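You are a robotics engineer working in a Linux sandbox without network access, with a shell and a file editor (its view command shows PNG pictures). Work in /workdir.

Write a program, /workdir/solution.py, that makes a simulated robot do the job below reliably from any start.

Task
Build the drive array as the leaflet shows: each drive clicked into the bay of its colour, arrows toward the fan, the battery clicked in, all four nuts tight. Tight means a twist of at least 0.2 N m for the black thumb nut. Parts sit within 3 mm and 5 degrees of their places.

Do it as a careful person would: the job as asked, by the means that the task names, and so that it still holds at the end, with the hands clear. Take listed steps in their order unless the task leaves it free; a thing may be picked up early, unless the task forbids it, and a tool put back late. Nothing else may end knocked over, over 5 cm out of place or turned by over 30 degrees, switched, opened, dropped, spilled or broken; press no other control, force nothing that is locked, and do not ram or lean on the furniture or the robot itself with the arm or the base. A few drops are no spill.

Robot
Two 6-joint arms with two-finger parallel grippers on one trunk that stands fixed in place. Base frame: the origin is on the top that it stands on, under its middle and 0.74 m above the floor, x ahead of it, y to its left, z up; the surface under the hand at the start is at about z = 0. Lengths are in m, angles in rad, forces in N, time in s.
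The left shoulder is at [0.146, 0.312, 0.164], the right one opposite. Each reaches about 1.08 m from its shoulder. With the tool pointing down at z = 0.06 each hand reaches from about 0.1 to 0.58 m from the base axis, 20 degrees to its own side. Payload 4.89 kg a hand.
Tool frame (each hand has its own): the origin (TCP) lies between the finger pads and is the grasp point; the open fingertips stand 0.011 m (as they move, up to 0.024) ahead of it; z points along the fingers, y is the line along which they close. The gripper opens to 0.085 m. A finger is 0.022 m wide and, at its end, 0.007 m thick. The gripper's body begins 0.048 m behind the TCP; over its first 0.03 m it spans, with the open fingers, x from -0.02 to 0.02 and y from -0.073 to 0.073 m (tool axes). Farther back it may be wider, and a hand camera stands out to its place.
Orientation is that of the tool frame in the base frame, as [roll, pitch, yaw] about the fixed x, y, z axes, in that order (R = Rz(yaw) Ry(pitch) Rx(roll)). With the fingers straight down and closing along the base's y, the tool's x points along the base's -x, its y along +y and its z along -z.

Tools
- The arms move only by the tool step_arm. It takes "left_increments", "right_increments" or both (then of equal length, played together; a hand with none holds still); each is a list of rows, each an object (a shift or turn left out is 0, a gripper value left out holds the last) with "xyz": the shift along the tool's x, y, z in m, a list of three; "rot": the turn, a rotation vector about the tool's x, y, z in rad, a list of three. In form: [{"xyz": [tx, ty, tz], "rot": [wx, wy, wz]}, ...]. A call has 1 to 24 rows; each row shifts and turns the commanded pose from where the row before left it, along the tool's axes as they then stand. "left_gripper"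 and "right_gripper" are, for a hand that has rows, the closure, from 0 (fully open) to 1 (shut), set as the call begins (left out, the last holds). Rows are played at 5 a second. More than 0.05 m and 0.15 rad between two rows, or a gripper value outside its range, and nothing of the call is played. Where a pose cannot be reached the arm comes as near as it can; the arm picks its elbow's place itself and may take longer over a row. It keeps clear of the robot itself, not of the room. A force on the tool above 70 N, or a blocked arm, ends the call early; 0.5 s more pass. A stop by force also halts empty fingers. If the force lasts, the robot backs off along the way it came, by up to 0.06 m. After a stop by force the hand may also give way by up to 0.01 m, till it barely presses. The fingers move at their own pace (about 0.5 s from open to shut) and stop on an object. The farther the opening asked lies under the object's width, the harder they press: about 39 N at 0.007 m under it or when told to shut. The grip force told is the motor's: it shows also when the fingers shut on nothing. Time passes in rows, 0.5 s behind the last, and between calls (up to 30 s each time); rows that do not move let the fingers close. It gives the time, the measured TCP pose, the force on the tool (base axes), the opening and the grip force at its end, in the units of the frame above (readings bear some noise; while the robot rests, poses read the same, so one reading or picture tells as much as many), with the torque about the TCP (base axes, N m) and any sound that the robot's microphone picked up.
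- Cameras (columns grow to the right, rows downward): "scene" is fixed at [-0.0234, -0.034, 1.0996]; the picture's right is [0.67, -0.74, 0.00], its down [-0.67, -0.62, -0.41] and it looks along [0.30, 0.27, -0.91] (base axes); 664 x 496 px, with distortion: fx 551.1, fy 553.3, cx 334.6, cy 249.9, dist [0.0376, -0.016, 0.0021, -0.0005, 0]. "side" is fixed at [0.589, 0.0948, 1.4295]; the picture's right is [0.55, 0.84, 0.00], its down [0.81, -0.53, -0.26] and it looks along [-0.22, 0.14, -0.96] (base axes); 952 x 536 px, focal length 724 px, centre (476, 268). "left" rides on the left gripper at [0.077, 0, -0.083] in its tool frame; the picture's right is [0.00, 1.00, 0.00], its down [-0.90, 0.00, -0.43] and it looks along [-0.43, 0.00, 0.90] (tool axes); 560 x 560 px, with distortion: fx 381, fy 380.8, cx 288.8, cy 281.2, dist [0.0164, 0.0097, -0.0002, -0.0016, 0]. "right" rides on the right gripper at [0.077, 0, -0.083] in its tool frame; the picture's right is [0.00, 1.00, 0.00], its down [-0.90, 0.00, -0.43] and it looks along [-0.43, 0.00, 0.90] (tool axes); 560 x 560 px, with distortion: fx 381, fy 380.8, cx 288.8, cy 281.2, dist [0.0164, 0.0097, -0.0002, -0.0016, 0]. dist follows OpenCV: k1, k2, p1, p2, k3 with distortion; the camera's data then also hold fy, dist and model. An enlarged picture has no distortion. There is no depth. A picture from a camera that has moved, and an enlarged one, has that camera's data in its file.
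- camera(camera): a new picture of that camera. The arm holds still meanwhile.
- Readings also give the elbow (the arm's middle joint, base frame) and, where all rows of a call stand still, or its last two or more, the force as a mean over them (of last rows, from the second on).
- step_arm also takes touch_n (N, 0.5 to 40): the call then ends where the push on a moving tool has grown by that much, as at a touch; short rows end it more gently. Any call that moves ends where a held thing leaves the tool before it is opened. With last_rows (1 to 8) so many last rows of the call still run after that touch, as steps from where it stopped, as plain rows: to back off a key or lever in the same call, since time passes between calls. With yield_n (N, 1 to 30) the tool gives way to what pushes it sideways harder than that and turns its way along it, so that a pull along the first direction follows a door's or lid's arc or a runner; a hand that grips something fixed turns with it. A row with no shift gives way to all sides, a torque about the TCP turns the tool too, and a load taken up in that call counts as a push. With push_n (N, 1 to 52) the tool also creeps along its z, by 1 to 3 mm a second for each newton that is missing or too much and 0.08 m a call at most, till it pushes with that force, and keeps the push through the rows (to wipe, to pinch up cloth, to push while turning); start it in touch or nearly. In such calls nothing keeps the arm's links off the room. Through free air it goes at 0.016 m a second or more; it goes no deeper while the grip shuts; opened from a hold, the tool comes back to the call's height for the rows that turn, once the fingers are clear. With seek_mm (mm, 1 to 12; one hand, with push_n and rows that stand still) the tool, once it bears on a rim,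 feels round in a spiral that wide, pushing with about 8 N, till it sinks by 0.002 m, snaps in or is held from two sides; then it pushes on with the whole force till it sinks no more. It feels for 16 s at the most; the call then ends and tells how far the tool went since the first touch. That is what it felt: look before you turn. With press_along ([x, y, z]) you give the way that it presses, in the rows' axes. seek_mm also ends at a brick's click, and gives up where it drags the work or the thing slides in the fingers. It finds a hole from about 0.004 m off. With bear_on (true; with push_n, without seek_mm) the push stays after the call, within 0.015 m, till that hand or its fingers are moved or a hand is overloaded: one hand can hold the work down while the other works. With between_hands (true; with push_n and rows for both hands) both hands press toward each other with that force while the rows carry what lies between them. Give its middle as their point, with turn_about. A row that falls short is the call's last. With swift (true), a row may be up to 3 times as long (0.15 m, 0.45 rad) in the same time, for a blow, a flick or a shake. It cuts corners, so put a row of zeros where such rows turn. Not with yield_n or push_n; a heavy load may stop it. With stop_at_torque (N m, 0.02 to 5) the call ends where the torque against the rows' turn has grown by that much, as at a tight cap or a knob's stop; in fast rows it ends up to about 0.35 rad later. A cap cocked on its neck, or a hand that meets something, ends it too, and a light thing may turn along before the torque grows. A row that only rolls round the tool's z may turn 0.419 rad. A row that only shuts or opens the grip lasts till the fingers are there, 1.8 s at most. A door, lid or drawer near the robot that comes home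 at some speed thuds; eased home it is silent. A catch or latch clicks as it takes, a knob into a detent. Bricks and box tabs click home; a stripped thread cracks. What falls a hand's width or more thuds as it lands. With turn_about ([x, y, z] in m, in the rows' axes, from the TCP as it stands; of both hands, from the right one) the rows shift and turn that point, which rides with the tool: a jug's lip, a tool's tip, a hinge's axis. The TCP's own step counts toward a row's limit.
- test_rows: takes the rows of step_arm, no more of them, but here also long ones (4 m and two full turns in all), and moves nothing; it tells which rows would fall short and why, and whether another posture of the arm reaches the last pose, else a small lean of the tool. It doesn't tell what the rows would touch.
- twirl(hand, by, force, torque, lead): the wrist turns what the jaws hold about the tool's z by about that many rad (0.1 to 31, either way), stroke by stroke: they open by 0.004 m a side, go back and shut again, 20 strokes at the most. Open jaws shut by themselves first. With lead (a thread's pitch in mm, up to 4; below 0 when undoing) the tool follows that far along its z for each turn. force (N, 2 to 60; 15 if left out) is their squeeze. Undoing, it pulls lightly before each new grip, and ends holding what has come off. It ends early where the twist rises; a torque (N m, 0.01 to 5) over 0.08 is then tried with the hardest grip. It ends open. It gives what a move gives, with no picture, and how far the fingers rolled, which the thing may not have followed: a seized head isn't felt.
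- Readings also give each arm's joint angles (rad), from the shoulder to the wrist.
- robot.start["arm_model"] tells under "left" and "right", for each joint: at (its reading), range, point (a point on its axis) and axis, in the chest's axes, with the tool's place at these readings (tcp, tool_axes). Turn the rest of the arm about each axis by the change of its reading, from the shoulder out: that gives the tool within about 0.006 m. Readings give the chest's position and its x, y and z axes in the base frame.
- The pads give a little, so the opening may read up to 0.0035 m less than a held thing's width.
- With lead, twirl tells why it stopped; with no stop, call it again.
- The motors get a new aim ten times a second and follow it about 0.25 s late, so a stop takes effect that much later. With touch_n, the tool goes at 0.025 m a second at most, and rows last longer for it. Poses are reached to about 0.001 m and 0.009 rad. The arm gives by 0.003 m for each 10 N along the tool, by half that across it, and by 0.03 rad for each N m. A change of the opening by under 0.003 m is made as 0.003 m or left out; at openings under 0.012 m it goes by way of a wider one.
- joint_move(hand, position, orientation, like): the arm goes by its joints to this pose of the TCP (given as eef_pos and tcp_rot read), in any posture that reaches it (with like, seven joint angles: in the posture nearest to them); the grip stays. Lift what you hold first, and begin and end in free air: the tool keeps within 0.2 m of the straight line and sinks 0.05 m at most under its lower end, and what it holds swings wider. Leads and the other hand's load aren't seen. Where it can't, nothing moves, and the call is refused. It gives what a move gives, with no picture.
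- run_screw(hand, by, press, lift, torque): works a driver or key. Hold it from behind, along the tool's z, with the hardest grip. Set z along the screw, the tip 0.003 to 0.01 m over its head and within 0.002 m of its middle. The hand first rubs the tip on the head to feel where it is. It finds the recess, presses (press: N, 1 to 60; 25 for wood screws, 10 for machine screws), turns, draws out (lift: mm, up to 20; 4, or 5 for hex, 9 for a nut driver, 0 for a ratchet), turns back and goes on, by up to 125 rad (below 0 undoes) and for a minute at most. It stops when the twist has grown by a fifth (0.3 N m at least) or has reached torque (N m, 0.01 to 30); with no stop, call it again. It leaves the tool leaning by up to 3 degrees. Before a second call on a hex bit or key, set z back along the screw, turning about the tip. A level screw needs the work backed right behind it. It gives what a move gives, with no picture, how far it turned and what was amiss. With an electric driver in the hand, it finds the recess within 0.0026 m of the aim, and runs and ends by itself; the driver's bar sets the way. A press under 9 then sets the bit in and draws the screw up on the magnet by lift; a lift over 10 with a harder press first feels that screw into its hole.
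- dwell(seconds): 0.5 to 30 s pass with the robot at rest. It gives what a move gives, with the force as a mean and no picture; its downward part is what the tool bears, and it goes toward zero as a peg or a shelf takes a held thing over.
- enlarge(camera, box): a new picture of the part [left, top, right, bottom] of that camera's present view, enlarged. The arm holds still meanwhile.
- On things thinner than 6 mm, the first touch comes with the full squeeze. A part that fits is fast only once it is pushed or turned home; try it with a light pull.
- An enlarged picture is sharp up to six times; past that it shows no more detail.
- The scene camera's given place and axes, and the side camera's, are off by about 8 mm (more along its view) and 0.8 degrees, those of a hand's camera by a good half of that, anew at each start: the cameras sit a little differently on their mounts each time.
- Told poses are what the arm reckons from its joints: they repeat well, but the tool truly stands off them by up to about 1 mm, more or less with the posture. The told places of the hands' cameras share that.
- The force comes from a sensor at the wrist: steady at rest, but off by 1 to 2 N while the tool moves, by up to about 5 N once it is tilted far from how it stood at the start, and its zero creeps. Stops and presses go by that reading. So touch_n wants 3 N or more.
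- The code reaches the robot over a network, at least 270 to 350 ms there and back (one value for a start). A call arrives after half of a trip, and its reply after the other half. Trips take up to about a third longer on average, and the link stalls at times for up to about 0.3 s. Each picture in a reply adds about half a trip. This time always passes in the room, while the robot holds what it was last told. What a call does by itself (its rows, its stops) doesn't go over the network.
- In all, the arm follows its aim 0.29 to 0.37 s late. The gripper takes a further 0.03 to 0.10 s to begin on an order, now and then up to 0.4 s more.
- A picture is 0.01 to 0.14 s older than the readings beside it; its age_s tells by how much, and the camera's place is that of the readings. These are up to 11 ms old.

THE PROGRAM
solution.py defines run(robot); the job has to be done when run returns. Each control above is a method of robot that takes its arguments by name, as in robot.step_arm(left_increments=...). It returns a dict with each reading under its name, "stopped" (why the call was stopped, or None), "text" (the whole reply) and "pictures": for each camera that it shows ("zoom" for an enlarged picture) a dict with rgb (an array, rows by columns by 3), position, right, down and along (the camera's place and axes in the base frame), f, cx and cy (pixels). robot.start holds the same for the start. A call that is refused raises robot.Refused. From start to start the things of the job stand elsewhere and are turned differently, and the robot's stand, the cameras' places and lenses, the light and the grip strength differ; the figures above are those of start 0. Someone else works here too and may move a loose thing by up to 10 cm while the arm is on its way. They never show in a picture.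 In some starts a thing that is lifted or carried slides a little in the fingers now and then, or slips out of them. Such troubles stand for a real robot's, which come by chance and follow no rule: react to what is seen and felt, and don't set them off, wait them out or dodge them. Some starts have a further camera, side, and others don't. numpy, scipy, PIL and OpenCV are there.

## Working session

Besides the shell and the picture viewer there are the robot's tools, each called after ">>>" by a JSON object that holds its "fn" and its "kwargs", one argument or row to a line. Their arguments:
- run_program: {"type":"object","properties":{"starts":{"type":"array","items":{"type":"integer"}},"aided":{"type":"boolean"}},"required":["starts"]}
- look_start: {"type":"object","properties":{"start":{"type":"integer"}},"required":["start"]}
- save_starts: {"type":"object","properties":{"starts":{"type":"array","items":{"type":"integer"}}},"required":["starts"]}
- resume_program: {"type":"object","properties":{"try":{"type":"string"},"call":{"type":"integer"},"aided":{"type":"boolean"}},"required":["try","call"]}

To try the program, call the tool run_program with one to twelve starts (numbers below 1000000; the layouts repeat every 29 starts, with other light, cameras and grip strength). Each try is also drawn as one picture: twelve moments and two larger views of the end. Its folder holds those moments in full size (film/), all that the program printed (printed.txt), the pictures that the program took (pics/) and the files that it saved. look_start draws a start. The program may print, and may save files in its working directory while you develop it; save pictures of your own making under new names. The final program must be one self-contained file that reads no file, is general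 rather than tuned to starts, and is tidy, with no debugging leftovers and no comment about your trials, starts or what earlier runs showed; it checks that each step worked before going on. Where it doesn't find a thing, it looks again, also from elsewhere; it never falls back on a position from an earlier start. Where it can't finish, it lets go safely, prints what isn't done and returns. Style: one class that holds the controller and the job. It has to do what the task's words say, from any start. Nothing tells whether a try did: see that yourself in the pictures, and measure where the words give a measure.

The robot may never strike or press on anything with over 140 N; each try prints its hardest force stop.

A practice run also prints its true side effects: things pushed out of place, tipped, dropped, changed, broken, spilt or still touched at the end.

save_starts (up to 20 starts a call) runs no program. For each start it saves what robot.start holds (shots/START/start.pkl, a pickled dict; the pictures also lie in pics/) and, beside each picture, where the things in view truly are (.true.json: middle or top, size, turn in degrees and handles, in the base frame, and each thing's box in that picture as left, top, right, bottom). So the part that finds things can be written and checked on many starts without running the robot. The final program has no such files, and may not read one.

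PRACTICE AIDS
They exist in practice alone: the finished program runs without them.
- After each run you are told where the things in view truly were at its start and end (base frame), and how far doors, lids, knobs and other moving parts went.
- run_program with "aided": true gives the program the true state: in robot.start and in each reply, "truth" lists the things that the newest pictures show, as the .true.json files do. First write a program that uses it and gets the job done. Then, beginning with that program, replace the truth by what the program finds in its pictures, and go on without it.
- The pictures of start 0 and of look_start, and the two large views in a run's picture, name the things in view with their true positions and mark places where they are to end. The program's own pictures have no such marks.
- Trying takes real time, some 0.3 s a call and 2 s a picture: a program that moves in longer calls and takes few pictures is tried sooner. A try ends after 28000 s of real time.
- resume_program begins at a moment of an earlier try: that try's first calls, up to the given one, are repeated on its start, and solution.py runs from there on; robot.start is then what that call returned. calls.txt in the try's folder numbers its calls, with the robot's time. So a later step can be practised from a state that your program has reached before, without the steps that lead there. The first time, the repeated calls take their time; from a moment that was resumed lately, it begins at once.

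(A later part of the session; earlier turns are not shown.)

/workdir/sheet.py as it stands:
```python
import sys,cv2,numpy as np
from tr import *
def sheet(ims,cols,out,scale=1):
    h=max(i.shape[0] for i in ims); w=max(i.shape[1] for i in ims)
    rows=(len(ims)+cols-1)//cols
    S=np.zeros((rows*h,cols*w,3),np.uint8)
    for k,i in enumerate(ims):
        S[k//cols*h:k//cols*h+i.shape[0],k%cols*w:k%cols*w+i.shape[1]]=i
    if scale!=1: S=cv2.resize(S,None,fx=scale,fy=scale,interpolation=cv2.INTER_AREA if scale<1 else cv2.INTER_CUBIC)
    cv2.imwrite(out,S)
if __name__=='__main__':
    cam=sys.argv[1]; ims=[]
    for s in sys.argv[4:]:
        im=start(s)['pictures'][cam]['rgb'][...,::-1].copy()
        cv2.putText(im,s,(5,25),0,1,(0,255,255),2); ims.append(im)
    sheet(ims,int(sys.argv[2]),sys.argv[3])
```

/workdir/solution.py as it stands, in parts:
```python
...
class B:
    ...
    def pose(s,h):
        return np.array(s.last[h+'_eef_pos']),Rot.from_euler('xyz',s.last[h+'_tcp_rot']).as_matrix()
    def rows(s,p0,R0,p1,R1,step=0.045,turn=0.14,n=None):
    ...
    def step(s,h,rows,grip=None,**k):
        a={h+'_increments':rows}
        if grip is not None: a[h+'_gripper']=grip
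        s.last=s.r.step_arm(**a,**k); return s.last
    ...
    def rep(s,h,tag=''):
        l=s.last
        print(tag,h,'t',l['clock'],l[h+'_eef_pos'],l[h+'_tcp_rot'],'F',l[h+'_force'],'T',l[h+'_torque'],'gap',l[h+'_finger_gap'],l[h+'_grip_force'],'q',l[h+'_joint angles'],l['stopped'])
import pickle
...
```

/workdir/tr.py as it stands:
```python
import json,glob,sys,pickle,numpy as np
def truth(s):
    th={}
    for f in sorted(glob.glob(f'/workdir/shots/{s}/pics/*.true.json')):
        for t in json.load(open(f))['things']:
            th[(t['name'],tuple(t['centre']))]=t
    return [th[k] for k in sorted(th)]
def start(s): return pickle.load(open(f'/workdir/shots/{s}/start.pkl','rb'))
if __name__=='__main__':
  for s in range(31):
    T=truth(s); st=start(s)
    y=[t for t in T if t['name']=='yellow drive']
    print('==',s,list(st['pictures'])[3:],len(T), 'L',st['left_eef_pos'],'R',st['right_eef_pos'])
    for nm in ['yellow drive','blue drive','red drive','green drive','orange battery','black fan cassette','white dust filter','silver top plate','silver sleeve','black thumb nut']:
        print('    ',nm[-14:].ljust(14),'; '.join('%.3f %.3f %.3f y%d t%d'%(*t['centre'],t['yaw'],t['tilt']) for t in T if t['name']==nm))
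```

```bash
cd /workdir; python3 -c "
import pickle,numpy as np
from scipy.spatial.transform import Rotation as Rot
np.set_printoptions(precision=1,suppress=True,floatmode='fixed')
for tag,cp,cR,p,R,t in pickle.load(open('runs/005_start1/log.pkl','rb')):
    print(tag,t,cp*1000,'e',(p-cp)*1000,Rot.from_matrix(R@cR.T).as_rotvec()*1000)
"
```

```text
big 2.7 [300.0 120.0 240.0] e [ 0.0  0.7 -0.3] [ 3.6 -2.0  1.6]
x 4.2 [300.2 120.0 240.0] e [-0.0  0.7 -0.3] [ 3.6 -2.0  1.6]
x 5.8 [300.5 120.0 240.0] e [-0.3  0.7 -0.3] [ 3.6 -2.0  1.6]
x 7.4 [300.7 120.0 240.0] e [-0.5  0.7 -0.3] [ 3.6 -2.0  1.6]
x 9.0 [301.0 120.0 240.0] e [-0.1 -0.3 -0.5] [ 3.6 -2.0  1.6]
x 10.6 [301.2 120.0 240.0] e [-0.3 -0.3 -0.5] [ 3.6 -2.0  1.6]
x 12.1 [301.5 120.0 240.0] e [-0.6 -0.3 -0.5] [ 3.6 -2.0  1.6]
x 13.7 [301.7 120.0 240.0] e [-0.8 -0.3 -0.5] [ 3.6 -2.0  1.6]
x 15.2 [302.0 120.0 240.0] e [-1.1 -0.3 -0.5] [ 3.6 -2.0  1.6]
x 16.8 [302.2 120.0 240.0] e [ 0.2 -0.3 -0.3] [ 3.6 -2.0  1.6]
x 18.4 [302.5 120.0 240.0] e [-0.2 -0.3 -0.3] [ 3.6 -2.0  1.6]
x 20.0 [302.7 120.0 240.0] e [-0.4 -0.3 -0.3] [ 3.6 -2.0  1.6]
x 21.5 [303.0 120.0 240.0] e [-0.7 -0.3 -0.3] [ 3.6 -2.0  1.6]
ry 23.1 [303.0 120.0 240.0] e [-0.7 -0.3 -0.3] [ 3.6 -2.0  1.6]
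ry 24.7 [303.0 120.0 240.0] e [-0.7 -0.3 -0.3] [ 3.6 -4.0  1.6]
ry 26.3 [303.0 120.0 240.0] e [-0.7 -0.3 -0.3] [ 3.6 -6.0  1.6]
ry 27.8 [303.0 120.0 240.0] e [-0.6 -0.3 -0.3] [1.6 3.0 1.6]
ry 29.4 [303.0 120.0 240.0] e [-0.6 -0.3 -0.3] [ 1.6 -1.0  1.6]
ry 30.9 [303.0 120.0 240.0] e [-0.6 -0.3 -0.3] [ 1.6 -3.0  1.6]
ry 32.5 [303.0 120.0 240.0] e [-0.6 -0.3 -0.3] [ 1.6 -5.0  1.6]
ry 34.1 [303.0 120.0 240.0] e [-0.4 -0.3 -0.3] [1.6 2.0 1.6]
ry 35.7 [303.0 120.0 240.0] e [-0.5 -0.3 -0.3] [1.6 0.0 1.6]
ry 37.2 [303.0 120.0 240.0] e [-0.5 -0.3 -0.3] [ 1.6 -2.0  1.6]
ry 39.0 [303.0 120.0 240.0] e [-0.5 -0.3 -0.3] [ 1.6 -4.0  1.6]
ry 40.6 [303.0 120.0 240.0] e [-0.5 -0.3 -0.3] [ 1.6 -6.0  1.6]
mid 42.2 [305.7 115.4 230.8] e [-0.9 -0.1 -0.2] [ 3.6 -2.0  1.6]
mid 43.8 [293.3 126.3 248.3] e [-0.7  0.4 -0.2] [ 3.6 -2.0  0.4]
mid 45.3 [305.1 124.6 240.9] e [-0.6  0.2 -0.4] [ 3.6 -2.0  1.6]
mid 46.9 [311.7 126.3 230.1] e [-0.3 -0.0 -0.3] [ 3.6 -2.0  1.6]
mid 48.5 [310.1 110.7 244.6] e [-0.9 -0.1 -1.0] [ 3.6 -2.0  1.6]
mid 50.1 [296.5 127.3 240.8] e [-0.6  0.1 -0.9] [-0.6 -2.0 -0.4]
mid 51.6 [299.0 118.5 230.6] e [-0.9  0.0 -0.1] [-0.6 -2.0 -0.4]
mid 53.2 [295.5 123.4 242.9] e [-0.4  0.5 -0.5] [-0.6 -2.0 -0.4]
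mid 54.7 [305.3 117.7 249.9] e [-0.8  0.6 -0.0] [-0.6 -2.0 -0.4]
mid 56.3 [312.6 123.7 243.0] e [-0.8  0.3  0.2] [-0.6 -2.0 -0.4]
mid 57.9 [306.8 117.8 232.7] e [-0.5  0.1 -0.1] [-0.6 -2.0 -0.4]
mid 59.5 [307.4 120.5 236.2] e [-0.7  0.5 -0.0] [-0.6 -2.0 -0.4]
big 61.3 [301.6 158.9 283.4] e [-1.0 -0.2 -0.1] [ 0.1 -4.6 -2.7]
big 63.1 [285.2 129.4 223.8] e [-0.9  0.5 -0.6] [ 0.3 -2.1 -0.3]
big 64.8 [275.7 132.3 198.4] e [-0.4  0.3 -0.2] [-5.4 -1.6  2.2]
big 66.8 [276.9 157.6 195.9] e [-0.4  0.1 -0.4] [-3.7 -1.9 -1.5]
big 68.6 [298.0 149.6 213.1] e [-0.3  0.2 -1.0] [-5.8 -0.8  2.4]
big 70.3 [272.9  79.1 248.0] e [-0.5  0.5 -0.6] [ 1.5 -0.9  1.8]
big 72.1 [273.0 164.2 226.5] e [-0.2 -0.3 -0.4] [ 0.5  0.3 -0.8]
big 74.1 [345.7 114.0 285.5] e [-0.5  0.3 -0.2] [-3.6 -0.1 -5.7]
big 75.8 [303.0 120.0 240.0] e [-0.3 -0.3 -0.2] [ 3.6 -0.0 -2.6]
xtouch 77.2 [303.2 120.0 240.0] e [-0.4 -0.3 -0.2] [ 3.6 -0.0 -2.6]
xtouch 78.6 [303.5 120.0 240.0] e [-0.7 -0.3 -0.2] [ 3.6 -0.0 -2.6]
xtouch 80.0 [303.7 120.0 240.0] e [-0.9 -0.3 -0.2] [ 3.6 -0.0 -2.6]
xtouch 81.3 [304.0 120.0 240.0] e [-1.2 -0.3 -0.2] [ 3.6 -0.0 -2.6]
xtouch 82.7 [304.2 120.0 240.0] e [-0.2 -0.3 -0.2] [ 3.6 -0.0 -2.6]
xtouch 84.1 [304.5 120.0 240.0] e [-0.5 -0.3 -0.2] [ 3.6 -0.0 -2.6]
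xtouch 85.5 [304.7 120.0 240.0] e [-0.7 -0.3 -0.2] [ 3.6 -0.0 -2.6]
xtouch 86.9 [305.0 120.0 240.0] e [-1.0 -0.3 -0.2] [ 3.6 -0.0 -2.6]
big 89.2 [300.0 120.0 240.0] e [-0.8  0.0 -0.6] [ 2.4 -0.8  0.6]
x 90.8 [300.2 120.0 240.0] e [-1.0  0.0 -0.7] [ 2.4 -0.8  0.6]
x 92.4 [300.5 120.0 240.0] e [-1.3  0.0 -0.7] [ 2.4 -0.8  0.6]
x 94.0 [300.7 120.0 240.0] e [-1.5  0.0 -0.7] [ 2.4 -0.8  0.6]
x 95.5 [301.0 120.0 240.0] e [-0.6  0.0 -0.7] [ 2.4 -0.8  0.6]
x 97.1 [301.2 120.0 240.0] e [-0.8  0.0 -0.7] [ 2.4 -0.8  0.6]
x 98.7 [301.5 120.0 240.0] e [-1.1  0.0 -0.7] [ 2.4 -0.8  0.6]
x 100.2 [301.7 120.0 240.0] e [-1.3  0.0 -0.7] [ 2.4 -0.8  0.6]
x 101.8 [302.0 120.0 240.0] e [-1.6  0.0 -0.7] [ 2.4 -0.8  0.6]
x 103.4 [302.2 120.0 240.0] e [-0.9  0.2 -0.6] [ 2.4 -0.8  0.6]
x 105.0 [302.5 120.0 240.0] e [-1.2  0.2 -0.6] [ 2.4 -0.8  0.6]
x 106.5 [302.7 120.0 240.0] e [-1.4  0.2 -0.6] [ 2.4 -0.8  0.6]
x 108.1 [303.0 120.0 240.0] e [-1.7  0.2 -0.6] [ 2.4 -0.8  0.6]
ry 109.7 [303.0 120.0 240.0] e [-1.7  0.2 -0.6] [ 2.4 -0.8  0.6]
ry 111.3 [303.0 120.0 240.0] e [-1.7  0.2 -0.6] [ 3.6 -2.4  0.6]
ry 112.8 [303.0 120.0 240.0] e [-1.7  0.2 -0.6] [ 4.7 -4.1  0.6]
ry 114.4 [303.0 120.0 240.0] e [-1.7  0.3 -0.6] [-2.4 -6.5  0.6]
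ry 116.0 [303.0 120.0 240.0] e [-1.6  0.3 -0.7] [-2.0  2.2  0.6]
ry 117.6 [303.0 120.0 240.0] e [-1.6  0.3 -0.7] [-0.9  0.6  0.6]
ry 119.1 [303.0 120.0 240.0] e [-1.6  0.3 -0.7] [ 0.2 -1.1  0.6]
ry 120.7 [303.0 120.0 240.0] e [-1.6  0.3 -0.7] [ 1.4 -2.7  0.6]
ry 122.3 [303.0 120.0 240.0] e [-1.6  0.3 -0.7] [ 2.5 -4.4  0.6]
ry 123.8 [303.0 120.0 240.0] e [-1.5  0.3 -0.7] [3.5 1.2 0.5]
ry 125.4 [303.0 120.0 240.0] e [-1.5  0.3 -0.7] [ 4.7 -0.4  0.5]
ry 127.0 [303.0 120.0 240.0] e [-1.6  0.4 -0.7] [-2.4 -2.9  0.7]
mid 128.6 [305.4 129.9 249.0] e [-0.8  0.4 -0.3] [4.1 0.4 0.6]
mid 130.1 [302.2 125.2 239.9] e [-1.5  0.7 -0.3] [4.1 0.4 0.6]
mid 131.7 [303.6 125.7 238.3] e [-1.1  0.4 -0.5] [4.1 0.4 0.6]
mid 133.3 [307.7 124.2 248.6] e [-1.3  0.3 -0.3] [4.1 0.4 0.6]
mid 134.8 [295.3 124.6 248.5] e [-0.9  0.9 -0.0] [4.1 0.4 0.6]
mid 136.4 [312.4 110.3 247.3] e [-1.7  0.0 -0.7] [4.1 0.4 0.6]
mid 138.0 [312.6 129.1 233.0] e [-1.1  0.5 -0.5] [4.1 0.4 0.6]
mid 139.6 [312.5 127.8 246.4] e [-0.7  0.7 -1.0] [4.1 0.4 0.6]
mid 141.2 [302.6 114.6 246.0] e [-1.0  1.1 -0.8] [4.1 0.4 0.6]
mid 142.8 [311.5 115.3 240.8] e [-1.6  1.2 -0.7] [4.1 0.4 0.6]
mid 144.3 [301.9 128.6 230.8] e [-1.6  0.2 -0.4] [4.1 0.4 0.6]
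mid 145.9 [307.6 122.3 230.6] e [-1.4  0.6 -1.0] [4.1 0.4 0.6]
big 147.7 [324.9  71.6 265.8] e [-1.3  0.4 -1.1] [ 4.4 -0.2  2.9]
big 149.7 [259.6 154.1 196.7] e [-1.1  0.6 -1.0] [-1.3 -0.9 -2.2]
big 151.7 [349.6 126.2 215.9] e [-1.1  0.5 -0.8] [-3.0 -1.9 -2.5]
big 153.4 [275.6  82.5 218.8] e [-0.9  0.7 -0.5] [ 0.7 -0.3  3.1]
big 155.2 [334.0 126.0 218.8] e [-0.9  0.4 -0.9] [-0.4 -0.5  0.5]
big 156.8 [315.7 165.9 226.9] e [-0.9  0.8 -0.3] [1.0 1.3 1.5]
big 158.6 [337.8  84.5 230.7] e [-0.9  0.2 -0.4] [ 1.8 -4.1  0.3]
big 160.5 [335.3 111.5 273.0] e [-1.2  0.6 -0.4] [-5.1 -2.2  4.3]
big 162.3 [303.0 120.0 240.0] e [-0.9  0.6  0.0] [ 0.5  0.3 -1.4]
xtouch 163.7 [303.2 120.0 240.0] e [-1.0  0.6  0.0] [ 0.5  0.3 -1.4]
xtouch 165.1 [303.5 120.0 240.0] e [-1.3  0.6  0.0] [ 0.5  0.3 -1.4]
xtouch 166.4 [303.7 120.0 240.0] e [-1.5  0.6  0.0] [ 0.5  0.3 -1.4]
xtouch 167.8 [304.0 120.0 240.0] e [-0.8  0.5 -0.1] [ 0.5  0.3 -1.4]
xtouch 169.2 [304.2 120.0 240.0] e [-1.0  0.5 -0.1] [ 0.5  0.3 -1.4]
xtouch 170.5 [304.5 120.0 240.0] e [-1.3  0.5 -0.1] [ 0.5  0.3 -1.4]
xtouch 171.9 [304.7 120.0 240.0] e [-1.6  0.5 -0.1] [ 0.5  0.3 -1.4]
xtouch 173.3 [305.0 120.0 240.0] e [-0.8  0.6 -0.1] [ 0.5  0.3 -1.4]
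```

```bash
cd /workdir; python3 -c "
import pickle,cv2,numpy as np
from sheet import sheet
P=pickle.load(open('runs/004_start1/cal.pkl','rb'))
ims=[]
for i in [10,11,12,13,14,20]:
    im=P[i]['rgb'][...,::-1].copy(); cv2.putText(im,str(i),(3,14),0,0.5,(0,255,255),1); ims.append(im)
sheet(ims,3,'v/a.png')
for i in range(0,55,5):
    p=P[i]; t,R=p['pose']; Rc=np.array([p['right'],p['down'],p['along']]).T
    print(i,p['hand'],np.round(R.T@(p['position']-t),4),np.round(R.T@p['along'],4),np.round(R.T@p['right'],4),p['f'],p['cx'],p['cy'],P[i+1]['f'],P[i+1]['cx'],P[i+1]['cy'],P[i+4]['cx'],P[i+4]['cy'])
"
```

```text
0 left [ 0.0769  0.0002 -0.0827] [-0.4273  0.0017  0.9041] [ 2.5e-03  1.0e+00 -7.0e-04] 385.2 287.5 280.9 770.6 575.9 562.2 18.9 202.6
5 left [ 0.0765  0.0001 -0.0824] [-4.299e-01  5.000e-04  9.029e-01] [-6.0000e-04  1.0001e+00 -9.0000e-04] 385.2 287.5 280.9 770.6 575.9 562.2 18.9 202.6
10 left [ 0.0762 -0.0001 -0.0824] [-0.4291  0.      0.9033] [-7.e-04  1.e+00 -4.e-04] 385.2 287.5 280.9 770.6 575.9 562.2 18.9 202.6
15 left [ 0.0769  0.0001 -0.0823] [-0.4296  0.0025  0.903 ] [ 0.0028  1.0001 -0.0014] 385.2 287.5 280.9 770.6 575.9 562.2 18.9 202.6
20 left [ 0.0776  0.0001 -0.0823] [-4.317e-01  7.000e-04  9.020e-01] [2.7e-03 1.0e+00 4.0e-04] 385.2 287.5 280.9 770.6 575.9 562.2 18.9 202.6
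25 right [ 0.0768 -0.0002 -0.083 ] [-0.4291  0.0029  0.9033] [ 0.0012  1.     -0.0027] 385.2 287.5 280.9 770.6 575.9 562.2 18.9 202.6
30 right [ 0.0772  0.0002 -0.0833] [-4.292e-01  6.000e-04  9.033e-01] [ 2.e-04  1.e+00 -6.e-04] 385.2 287.5 280.9 770.6 575.9 562.2 18.9 202.6
35 right [ 0.0772  0.0004 -0.083 ] [-4.292e-01 -9.000e-04  9.032e-01] [-6.e-04  1.e+00  8.e-04] 385.2 287.5 280.9 770.6 575.9 562.2 18.9 202.6
40 right [ 0.0769  0.0006 -0.0829] [-4.303e-01  4.000e-04  9.027e-01] [ 2.e-04  1.e+00 -3.e-04] 385.2 287.5 280.9 770.6 575.9 562.2 18.9 202.6
45 right [ 0.0767 -0.0004 -0.0828] [-0.4324  0.0014  0.9016] [ 1.0e-04  1.0e+00 -1.5e-03] 385.2 287.5 280.9 770.6 575.9 562.2 18.9 202.6
50 right [ 0.0765 -0.0004 -0.0829] [-0.4314  0.0017  0.9021] [ 0.0016  1.     -0.0011] 385.2 287.5 280.9 770.6 575.9 562.2 18.9 202.6
```

View /workdir/v/a.png

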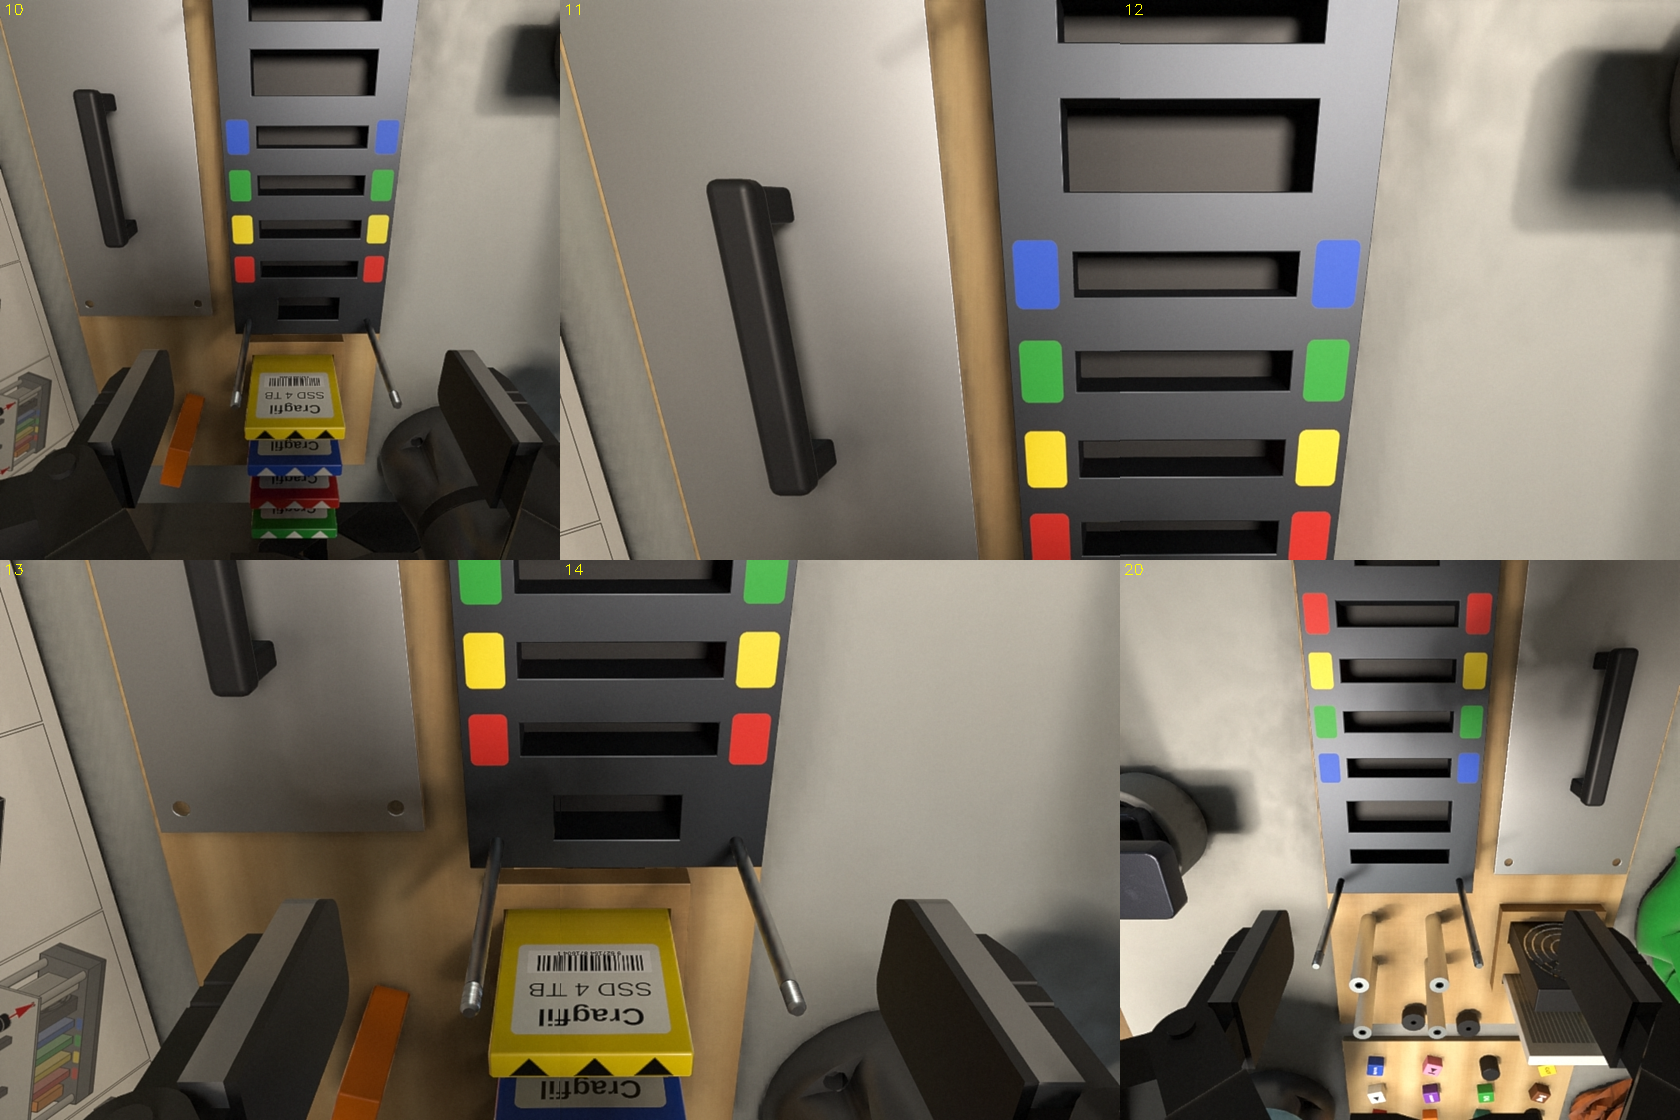

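```bash
cd /workdir; cat > cam0.py <<'E'
import numpy as np,cv2
from scipy.spatial.transform import Rotation as Rot
class Cam:
    def __init__(s,p,corr=np.zeros(6),off=0.5):
        s.rgb=p['rgb']; R=np.array([p['right'],p['down'],p['along']]).T
        u,_,vt=np.linalg.svd(R); s.R0=u@vt; s.t0=np.array(p['position'],float)
        s.f=p['f']; s.fy=p.get('fy',p['f']); s.cx=p['cx']-off; s.cy=p['cy']-off; s.dist=np.array(p.get('dist',np.zeros(5)),float)
        s.set(corr)
    def set(s,corr):
        s.t=s.t0+s.R0@corr[:3]; s.R=s.R0@Rot.from_rotvec(corr[3:6]).as_matrix(); return s
    def proj(s,P):
        q=(np.asarray(P,float)-s.t)@s.R; x=q[...,0]/q[...,2]; y=q[...,1]/q[...,2]
        k1,k2,p1,p2,k3=s.dist; r2=x*x+y*y; g=1+k1*r2+k2*r2*r2
        return np.stack([s.f*(x*g+2*p1*x*y+p2*(r2+2*x*x))+s.cx,s.fy*(y*g+p1*(r2+2*y*y)+2*p2*x*y)+s.cy],-1)
    def ray(s,uv):
        uv=np.asarray(uv,float); K=np.array([[s.f,0,s.cx],[0,s.fy,s.cy],[0,0,1]])
        n=cv2.undistortPoints(uv.reshape(-1,1,2),K,s.dist).reshape(uv.shape)
        return np.concatenate([n,np.ones(n.shape[:-1]+(1,))],-1)@s.R.T
    def hit(s,uv,z):
        d=s.ray(uv); return s.t+d*((z-s.t[2])/d[...,2:3])
    def ortho(s,x0,x1,y0,y1,z,res):
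        X,Y=np.meshgrid(np.arange(x0,x1,res),np.arange(y0,y1,res),indexing='ij')
        uv=s.proj(np.stack([X,Y,np.full_like(X,z)],-1)).astype(np.float32)
        return cv2.remap(s.rgb,uv[...,0],uv[...,1],cv2.INTER_LINEAR)
E
cat > ba.py <<'E'
import pickle,cv2,numpy as np
from cam0 import *
from scipy.optimize import least_squares
np.set_printoptions(precision=2,suppress=True,linewidth=150)
P=pickle.load(open('runs/004_start1/cal.pkl','rb'))
H={'red':0,'yellow':26,'green':65,'blue':113}
Y={'red':0.16,'yellow':0.13,'green':0.10,'blue':0.07}
obs=[]
for i,p in enumerate(P):
    if i%5:  # use the settled poses of the later pictures
        pass
    else: p=dict(p); 
    c=Cam(p); hsv=cv2.cvtColor(p['rgb'],cv2.COLOR_RGB2HSV).astype(int)
    for k,(nm,h) in enumerate(H.items()):
        m=((abs((hsv[...,0]-h+90)%180-90)<(6 if nm in('yellow','red') else 12))&(hsv[...,1]>130)&(hsv[...,2]>70)).astype(np.uint8)
        n,lab,st,ce=cv2.connectedComponentsWithStats(m)
        for j in range(1,n):
            if st[j,4]<100 or st[j,0]<4 or st[j,1]<4 or st[j,0]+st[j,2]>556 or st[j,1]+st[j,3]>556: continue
            v,u=np.nonzero(lab==j); W=c.hit(np.stack([u,v],1),0.039)
            w=np.linalg.norm(W-c.t,axis=1)**3/np.linalg.norm(c.ray(np.stack([u,v],1)),axis=1)**3
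            ctr=(W*w[:,None]).sum(0)/w.sum(); ext=W.max(0)-W.min(0)
            if abs(ctr[1]-Y[nm])<0.02 and abs(abs(ctr[0]-0.24)-0.052)<0.012 and 0.011<ext[0]<0.019 and 0.018<ext[1]<0.026:
                obs.append((i,2*k+int(ctr[0]>0.24),c.proj(ctr),ctr,ext))
print(len(obs)); cams=[Cam(p) for p in P]
X0=np.array([np.mean([o[3] for o in obs if o[1]==k],0) for k in range(8)]); print(X0*1000, np.median([o[4] for o in obs],0)*1000)
def res(x,detail=False):
    r=[]
    for i,k,uv,_,_ in obs:
        c=cams[i].set(x[:6] if P[i]['hand']=='left' else x[6:12])
        X=x[12:36].reshape(8,3)[k]
        r.append((c.proj(X)+x[36:38]-uv)/c.f*np.linalg.norm(X-c.t)*1000)
    return np.array(r) if detail else np.ravel(r)
s=least_squares(res,np.r_[np.zeros(12),X0.ravel(),0,0],x_scale=np.r_[np.full(36,1e-3),1,1],loss='soft_l1',f_scale=0.3)
print(s.x[:12]*1000,s.x[36:]); print(s.x[12:36].reshape(8,3)*1000); r=res(s.x,True); print(r.std(0))
for i in range(55):
    m=[j for j,o in enumerate(obs) if o[0]==i]
    if m and i%5<3: print(i,len(m),r[m].mean(0),r[m].std(0))
np.save('ba.npy',s.x)
E
python3 ba.py
```

```text
94
[[179.58 166.18  39.  ]
 [283.84 167.15  39.  ]
 [180.06 132.86  39.  ]
 [283.72 133.69  39.  ]
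 [178.35 101.42  39.  ]
 [284.13 100.11  39.  ]
 [180.26  65.83  39.  ]
 [284.43  65.99  39.  ]] [15.17 22.13  0.  ]
[  10.62   -6.45   65.87    2.47 -234.77  512.84   15.8    -8.77   68.71  -19.75 -244.52  511.08] [ 0.4  -0.06]
[[232.82 143.33 104.78]
 [280.91 113.04 105.08]
 [223.17 127.98 104.54]
 [271.12  97.6  105.05]
 [213.49 112.66 104.44]
 [261.5   82.15 104.48]
 [203.69  97.14 104.27]
 [251.71  66.77 104.57]]
[0.15 0.26]
0 8 [-0.01 -0.03] [0.09 0.03]
1 1 [ 0.11 -0.05] [0. 0.]
2 6 [ 0.02 -0.06] [0.05 0.05]
15 6 [-0.26 -0.01] [0.04 0.03]
16 1 [-0.34 -0.04] [0. 0.]
17 4 [-0.28 -0.01] [0.01 0.03]
20 7 [0.18 0.01] [0.08 0.05]
21 3 [0.05 0.08] [0.04 0.04]
22 4 [0.21 0.07] [0.03 0.05]
25 8 [ 0.02 -0.18] [0.1  0.09]
26 2 [-0.07 -0.11] [0.1  0.01]
27 5 [ 0.03 -0.18] [0.04 0.06]
30 8 [0.02 0.5 ] [0.14 0.2 ]
31 2 [0.11 0.58] [0.03 0.08]
32 4 [-0.14  0.68] [0.12 0.2 ]
35 4 [-0.05 -0.22] [0.05 0.08]
36 3 [-0.04 -0.09] [0.04 0.05]
37 2 [-0.02 -0.2 ] [0.   0.02]
```

```bash
cd /workdir; sed -i 's/abs(ctr\[1\]-Y\[nm\])<0.02 and abs(abs(ctr\[0\]-0.24)-0.052)<0.012/abs(ctr[1]-Y[nm])<0.03 and abs(abs(ctr[0]-0.24)-0.052)<0.025/; s/return np.array(r) if detail else np.ravel(r)/return np.array(r) if detail else np.r_[np.ravel(r),x[:12]\/np.tile([.004]*3+[.006]*3,2)*0.5]/; s/,loss=.soft_l1.,f_scale=0.3//' ba.py; python3 ba.py
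```

```text
178
[[175.23 166.96  39.  ]
 [280.8  167.46  39.  ]
 [174.9  133.4   39.  ]
 [280.8  133.97  39.  ]
 [175.2  102.3   39.  ]
 [281.15  99.88  39.  ]
 [176.07  66.27  39.  ]
 [280.8   65.75  39.  ]] [15.08 22.07  0.  ]
[-6.45  2.82 -2.33  5.97  4.2  -4.32  2.59  1.45  1.81  5.69 -3.58 -1.14] [0.28 0.33]
[[179.76 160.35  59.36]
 [276.92 160.73  59.19]
 [179.97 129.13  59.87]
 [276.97 129.37  59.49]
 [180.3   97.6   61.82]
 [277.1   98.18  59.57]
 [180.21  66.73  60.17]
 [277.29  67.06  59.73]]
[0.5  0.35]
0 8 [-0.2  -0.02] [0.23 0.08]
1 1 [ 0.16 -0.25] [0. 0.]
2 6 [-0.08 -0.06] [0.2  0.06]
5 8 [ 0.19 -0.44] [0.17 0.08]
6 1 [-0.01 -0.49] [0. 0.]
7 4 [ 0.4  -0.36] [0.11 0.09]
10 8 [ 0.65 -0.23] [0.21 0.17]
11 3 [ 0.48 -0.31] [0.05 0.04]
12 3 [0.78 0.05] [0.17 0.06]
15 6 [-0.42  0.03] [0.11 0.09]
16 1 [-0.55 -0.18] [0. 0.]
17 4 [-0.47  0.  ] [0.01 0.02]
20 7 [-0.33  0.63] [0.1  0.23]
21 3 [-0.34  0.4 ] [0.15 0.09]
22 4 [-0.35  0.69] [0.04 0.04]
25 8 [ 0.73 -0.02] [0.31 0.08]
26 2 [0.9  0.12] [0.08 0.07]
27 5 [ 0.85 -0.14] [0.11 0.06]
30 8 [0.   0.43] [0.2  0.14]
31 2 [0.12 0.48] [0.  0.1]
32 4 [-0.16  0.48] [0.07 0.15]
35 8 [-0.32  0.12] [0.11 0.1 ]
36 3 [-0.34  0.23] [0.07 0.08]
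37 3 [-0.37  0.13] [0.13 0.04]
40 7 [-0.83 -0.63] [0.29 0.15]
41 3 [-1.03 -0.77] [0.09 0.03]
42 2 [-0.62 -0.57] [0.14 0.19]
45 7 [0.26 0.16] [0.2  0.09]
46 2 [0.34 0.04] [0.05 0.03]
47 2 [ 0.04 -0.03] [0.03 0.1 ]
50 7 [0.01 0.09] [0.18 0.08]
51 3 [-0.   -0.04] [0.16 0.02]
52 2 [-0.1  -0.19] [0.04 0.06]
```

```bash
cd /workdir; cat > lib0.py <<'E'
import numpy as np, time, pickle
from scipy.spatial.transform import Rotation as Rot
def down(yaw=0.0, tilt=0.0, roll=0.0):
    R=np.array([[-1,0,0],[0,1,0],[0,0,-1.0]])
    return Rot.from_euler('z',yaw).as_matrix()@R@Rot.from_euler('y',tilt).as_matrix()@Rot.from_euler('x',roll).as_matrix()
class B:
    def __init__(s,robot):
        s.r=robot; s.last=robot.start; s.C={h:s.pose(h) for h in('left','right')}; s.pics=[]
    def pose(s,h):
        return np.array(s.last[h+'_eef_pos']),Rot.from_euler('xyz',s.last[h+'_tcp_rot']).as_matrix()
    def rows(s,p0,R0,p1,R1,step=0.045,turn=0.14,n=None):
        rv=Rot.from_matrix(R0.T@R1).as_rotvec()
        n=n or max(1,int(np.ceil(max(np.linalg.norm(p1-p0)/step,np.linalg.norm(rv)/turn))))
        out=[];R=R0
        for i in range(n):
            out.append({'xyz':(R.T@(p1-p0)/n).tolist(),'rot':(rv/n).tolist()})
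            R=R@Rot.from_rotvec(rv/n).as_matrix()
        return out
    def step(s,h,rows,grip=None,**k):
        a={h+'_increments':rows}
        if grip is not None: a[h+'_gripper']=grip
        s.last=s.r.step_arm(**a,**k); return s.last
    def move(s,h,p,R=None,grip=None,step=0.045,turn=0.14,pad=1,quiet=False,**k):
        p0,R0=s.C[h]; R=R0 if R is None else R; p=np.array(p,float)
        rows=s.rows(p0,R0,p,R,step,turn)+[{}]*pad
        s.C[h]=(p,R)
        for i in range(0,len(rows),24):
            r=s.step(h,rows[i:i+24],grip,**k)
            if r['stopped']: print('STOP',r['stopped']); s.C[h]=s.pose(h); break
        if np.linalg.norm(s.pose(h)[0]-p)>0.006: s.C[h]=s.pose(h)
        if not quiet: s.rep(h)
        return r
    def extra(s):
        return [l for l in s.last['text'].split('\n') if not l.startswith(('left_','right_','chest','clock','left joints','right joints'))]
    def rep(s,h,tag=''):
        l=s.last
        print(tag,h,'t',l['clock'],l[h+'_eef_pos'],l[h+'_tcp_rot'],'F',l[h+'_force'],'T',l[h+'_torque'],'gap',l[h+'_finger_gap'],l[h+'_grip_force'],s.extra())
    def shot(s,h,box=None,cam=None):
        r=s.r.camera(camera=cam or h) if box is None else s.r.enlarge(camera=cam or h,box=[int(v) for v in box])
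        p=dict(list(r['pictures'].values())[0]); p['hand']=cam or h; p['pose']=s.pose(h); p['q']=s.last[h+'_joint angles']; s.pics.append(p); s.truth=r.get('truth'); return p
    def zoom(s,h,P,half,cam=None):
        cam=cam or h
        t,R=s.pose(cam); c=t+R@[0.077,0,-0.083]; Rc=R@np.array([[0,1,0],[-.9026,0,-.4305],[-.4305,0,.9026]]).T
        q=Rc.T@(np.array(P)-c); u=385*q[0]/q[2]+285; v=385*q[1]/q[2]+281; w=max(385*half/q[2],40)
        u=np.clip(u,w,560-w); v=np.clip(v,w,560-w)
        return s.shot(cam,[u-w,v-w,u+w,v+w])
    def aim(s,h,P,yaw,dist,tilt=0,roll=0):
        R=down(yaw,tilt,roll); al=R@[-.4305,0,.9026]; up=R@[.9026,0,.4305]
        return s.move(h,np.array(P)-dist*(al+0.25*up)-R@[0.077,0,-0.083],R,pad=2)
E
cat > e4.py <<'E'
def run(robot):
    b=B(robot); T=robot.start['truth']; T=T['things'] if isinstance(T,dict) else T
    g=[t for t in T if t['name']=='white dust filter'][0]['centre']
    c=np.array([g[0]-0.145,g[1]+0.255,0.04])
    b.move('right',[0.45,-0.4,0.33],down(0,0))
    b.move('left',[0.36,c[1],0.33],down(0,0))
    def test(h,p,R):
        rows=b.rows(*b.C[h],np.array([p[0],p[1],0.3]),R,n=1)+b.rows(np.array([p[0],p[1],0.3]),R,np.array(p),R,n=4)
        r=robot.test_rows(**{h+'_increments':rows}); print('TEST',h,p,{k:v for k,v in r.items() if k!='pictures'})
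    for yaw in (0,3.0):
        for p in ([0.24,0.44,0.1],[0.24,0.39,0.1],[0.24,0.31,0.1]): test('left',p,down(yaw))
    test('right',[0.013,-0.258,0.012],down(1.5));test('right',[0.013,-0.258,0.012],down(3));test('right',[0.025,-0.171,0.012],down(1.5)); test('left',[0.02,-0.119,0.012],down(-1.5)); test('left',[0.013,-0.258,0.012],down(-1.5)); test('right',[0.04,0.088,0.012],down(1.5)); test('right',[0.0,0.0,0.012],down(1.5))
    for h in ('left','right'):
        for yaw,dist,tilt,roll in ((0,0.27,0,0),(0,0.4,0,0),(0,0.3,0.45,0),(0,0.3,0.2,0.4),(0,0.3,0.2,-0.4),(1.2,0.3,0.2,0),(-1.0 if h=='left' else 2.2,0.3,0.2,0),(0,0.3,0.2,0)):
            b.aim(h,c+[0,0.02,0],yaw,dist,tilt,roll)
            b.zoom(h,c+[0,0.02,0],0.09)
            b.shot(h)
        if h=='left': b.move(h,[0.42,0.45,0.36],down(0,0))
    pickle.dump(b.pics,open('cal.pkl','wb'))
E
cat lib0.py e4.py > solution.py
```

```text
(no output)
```

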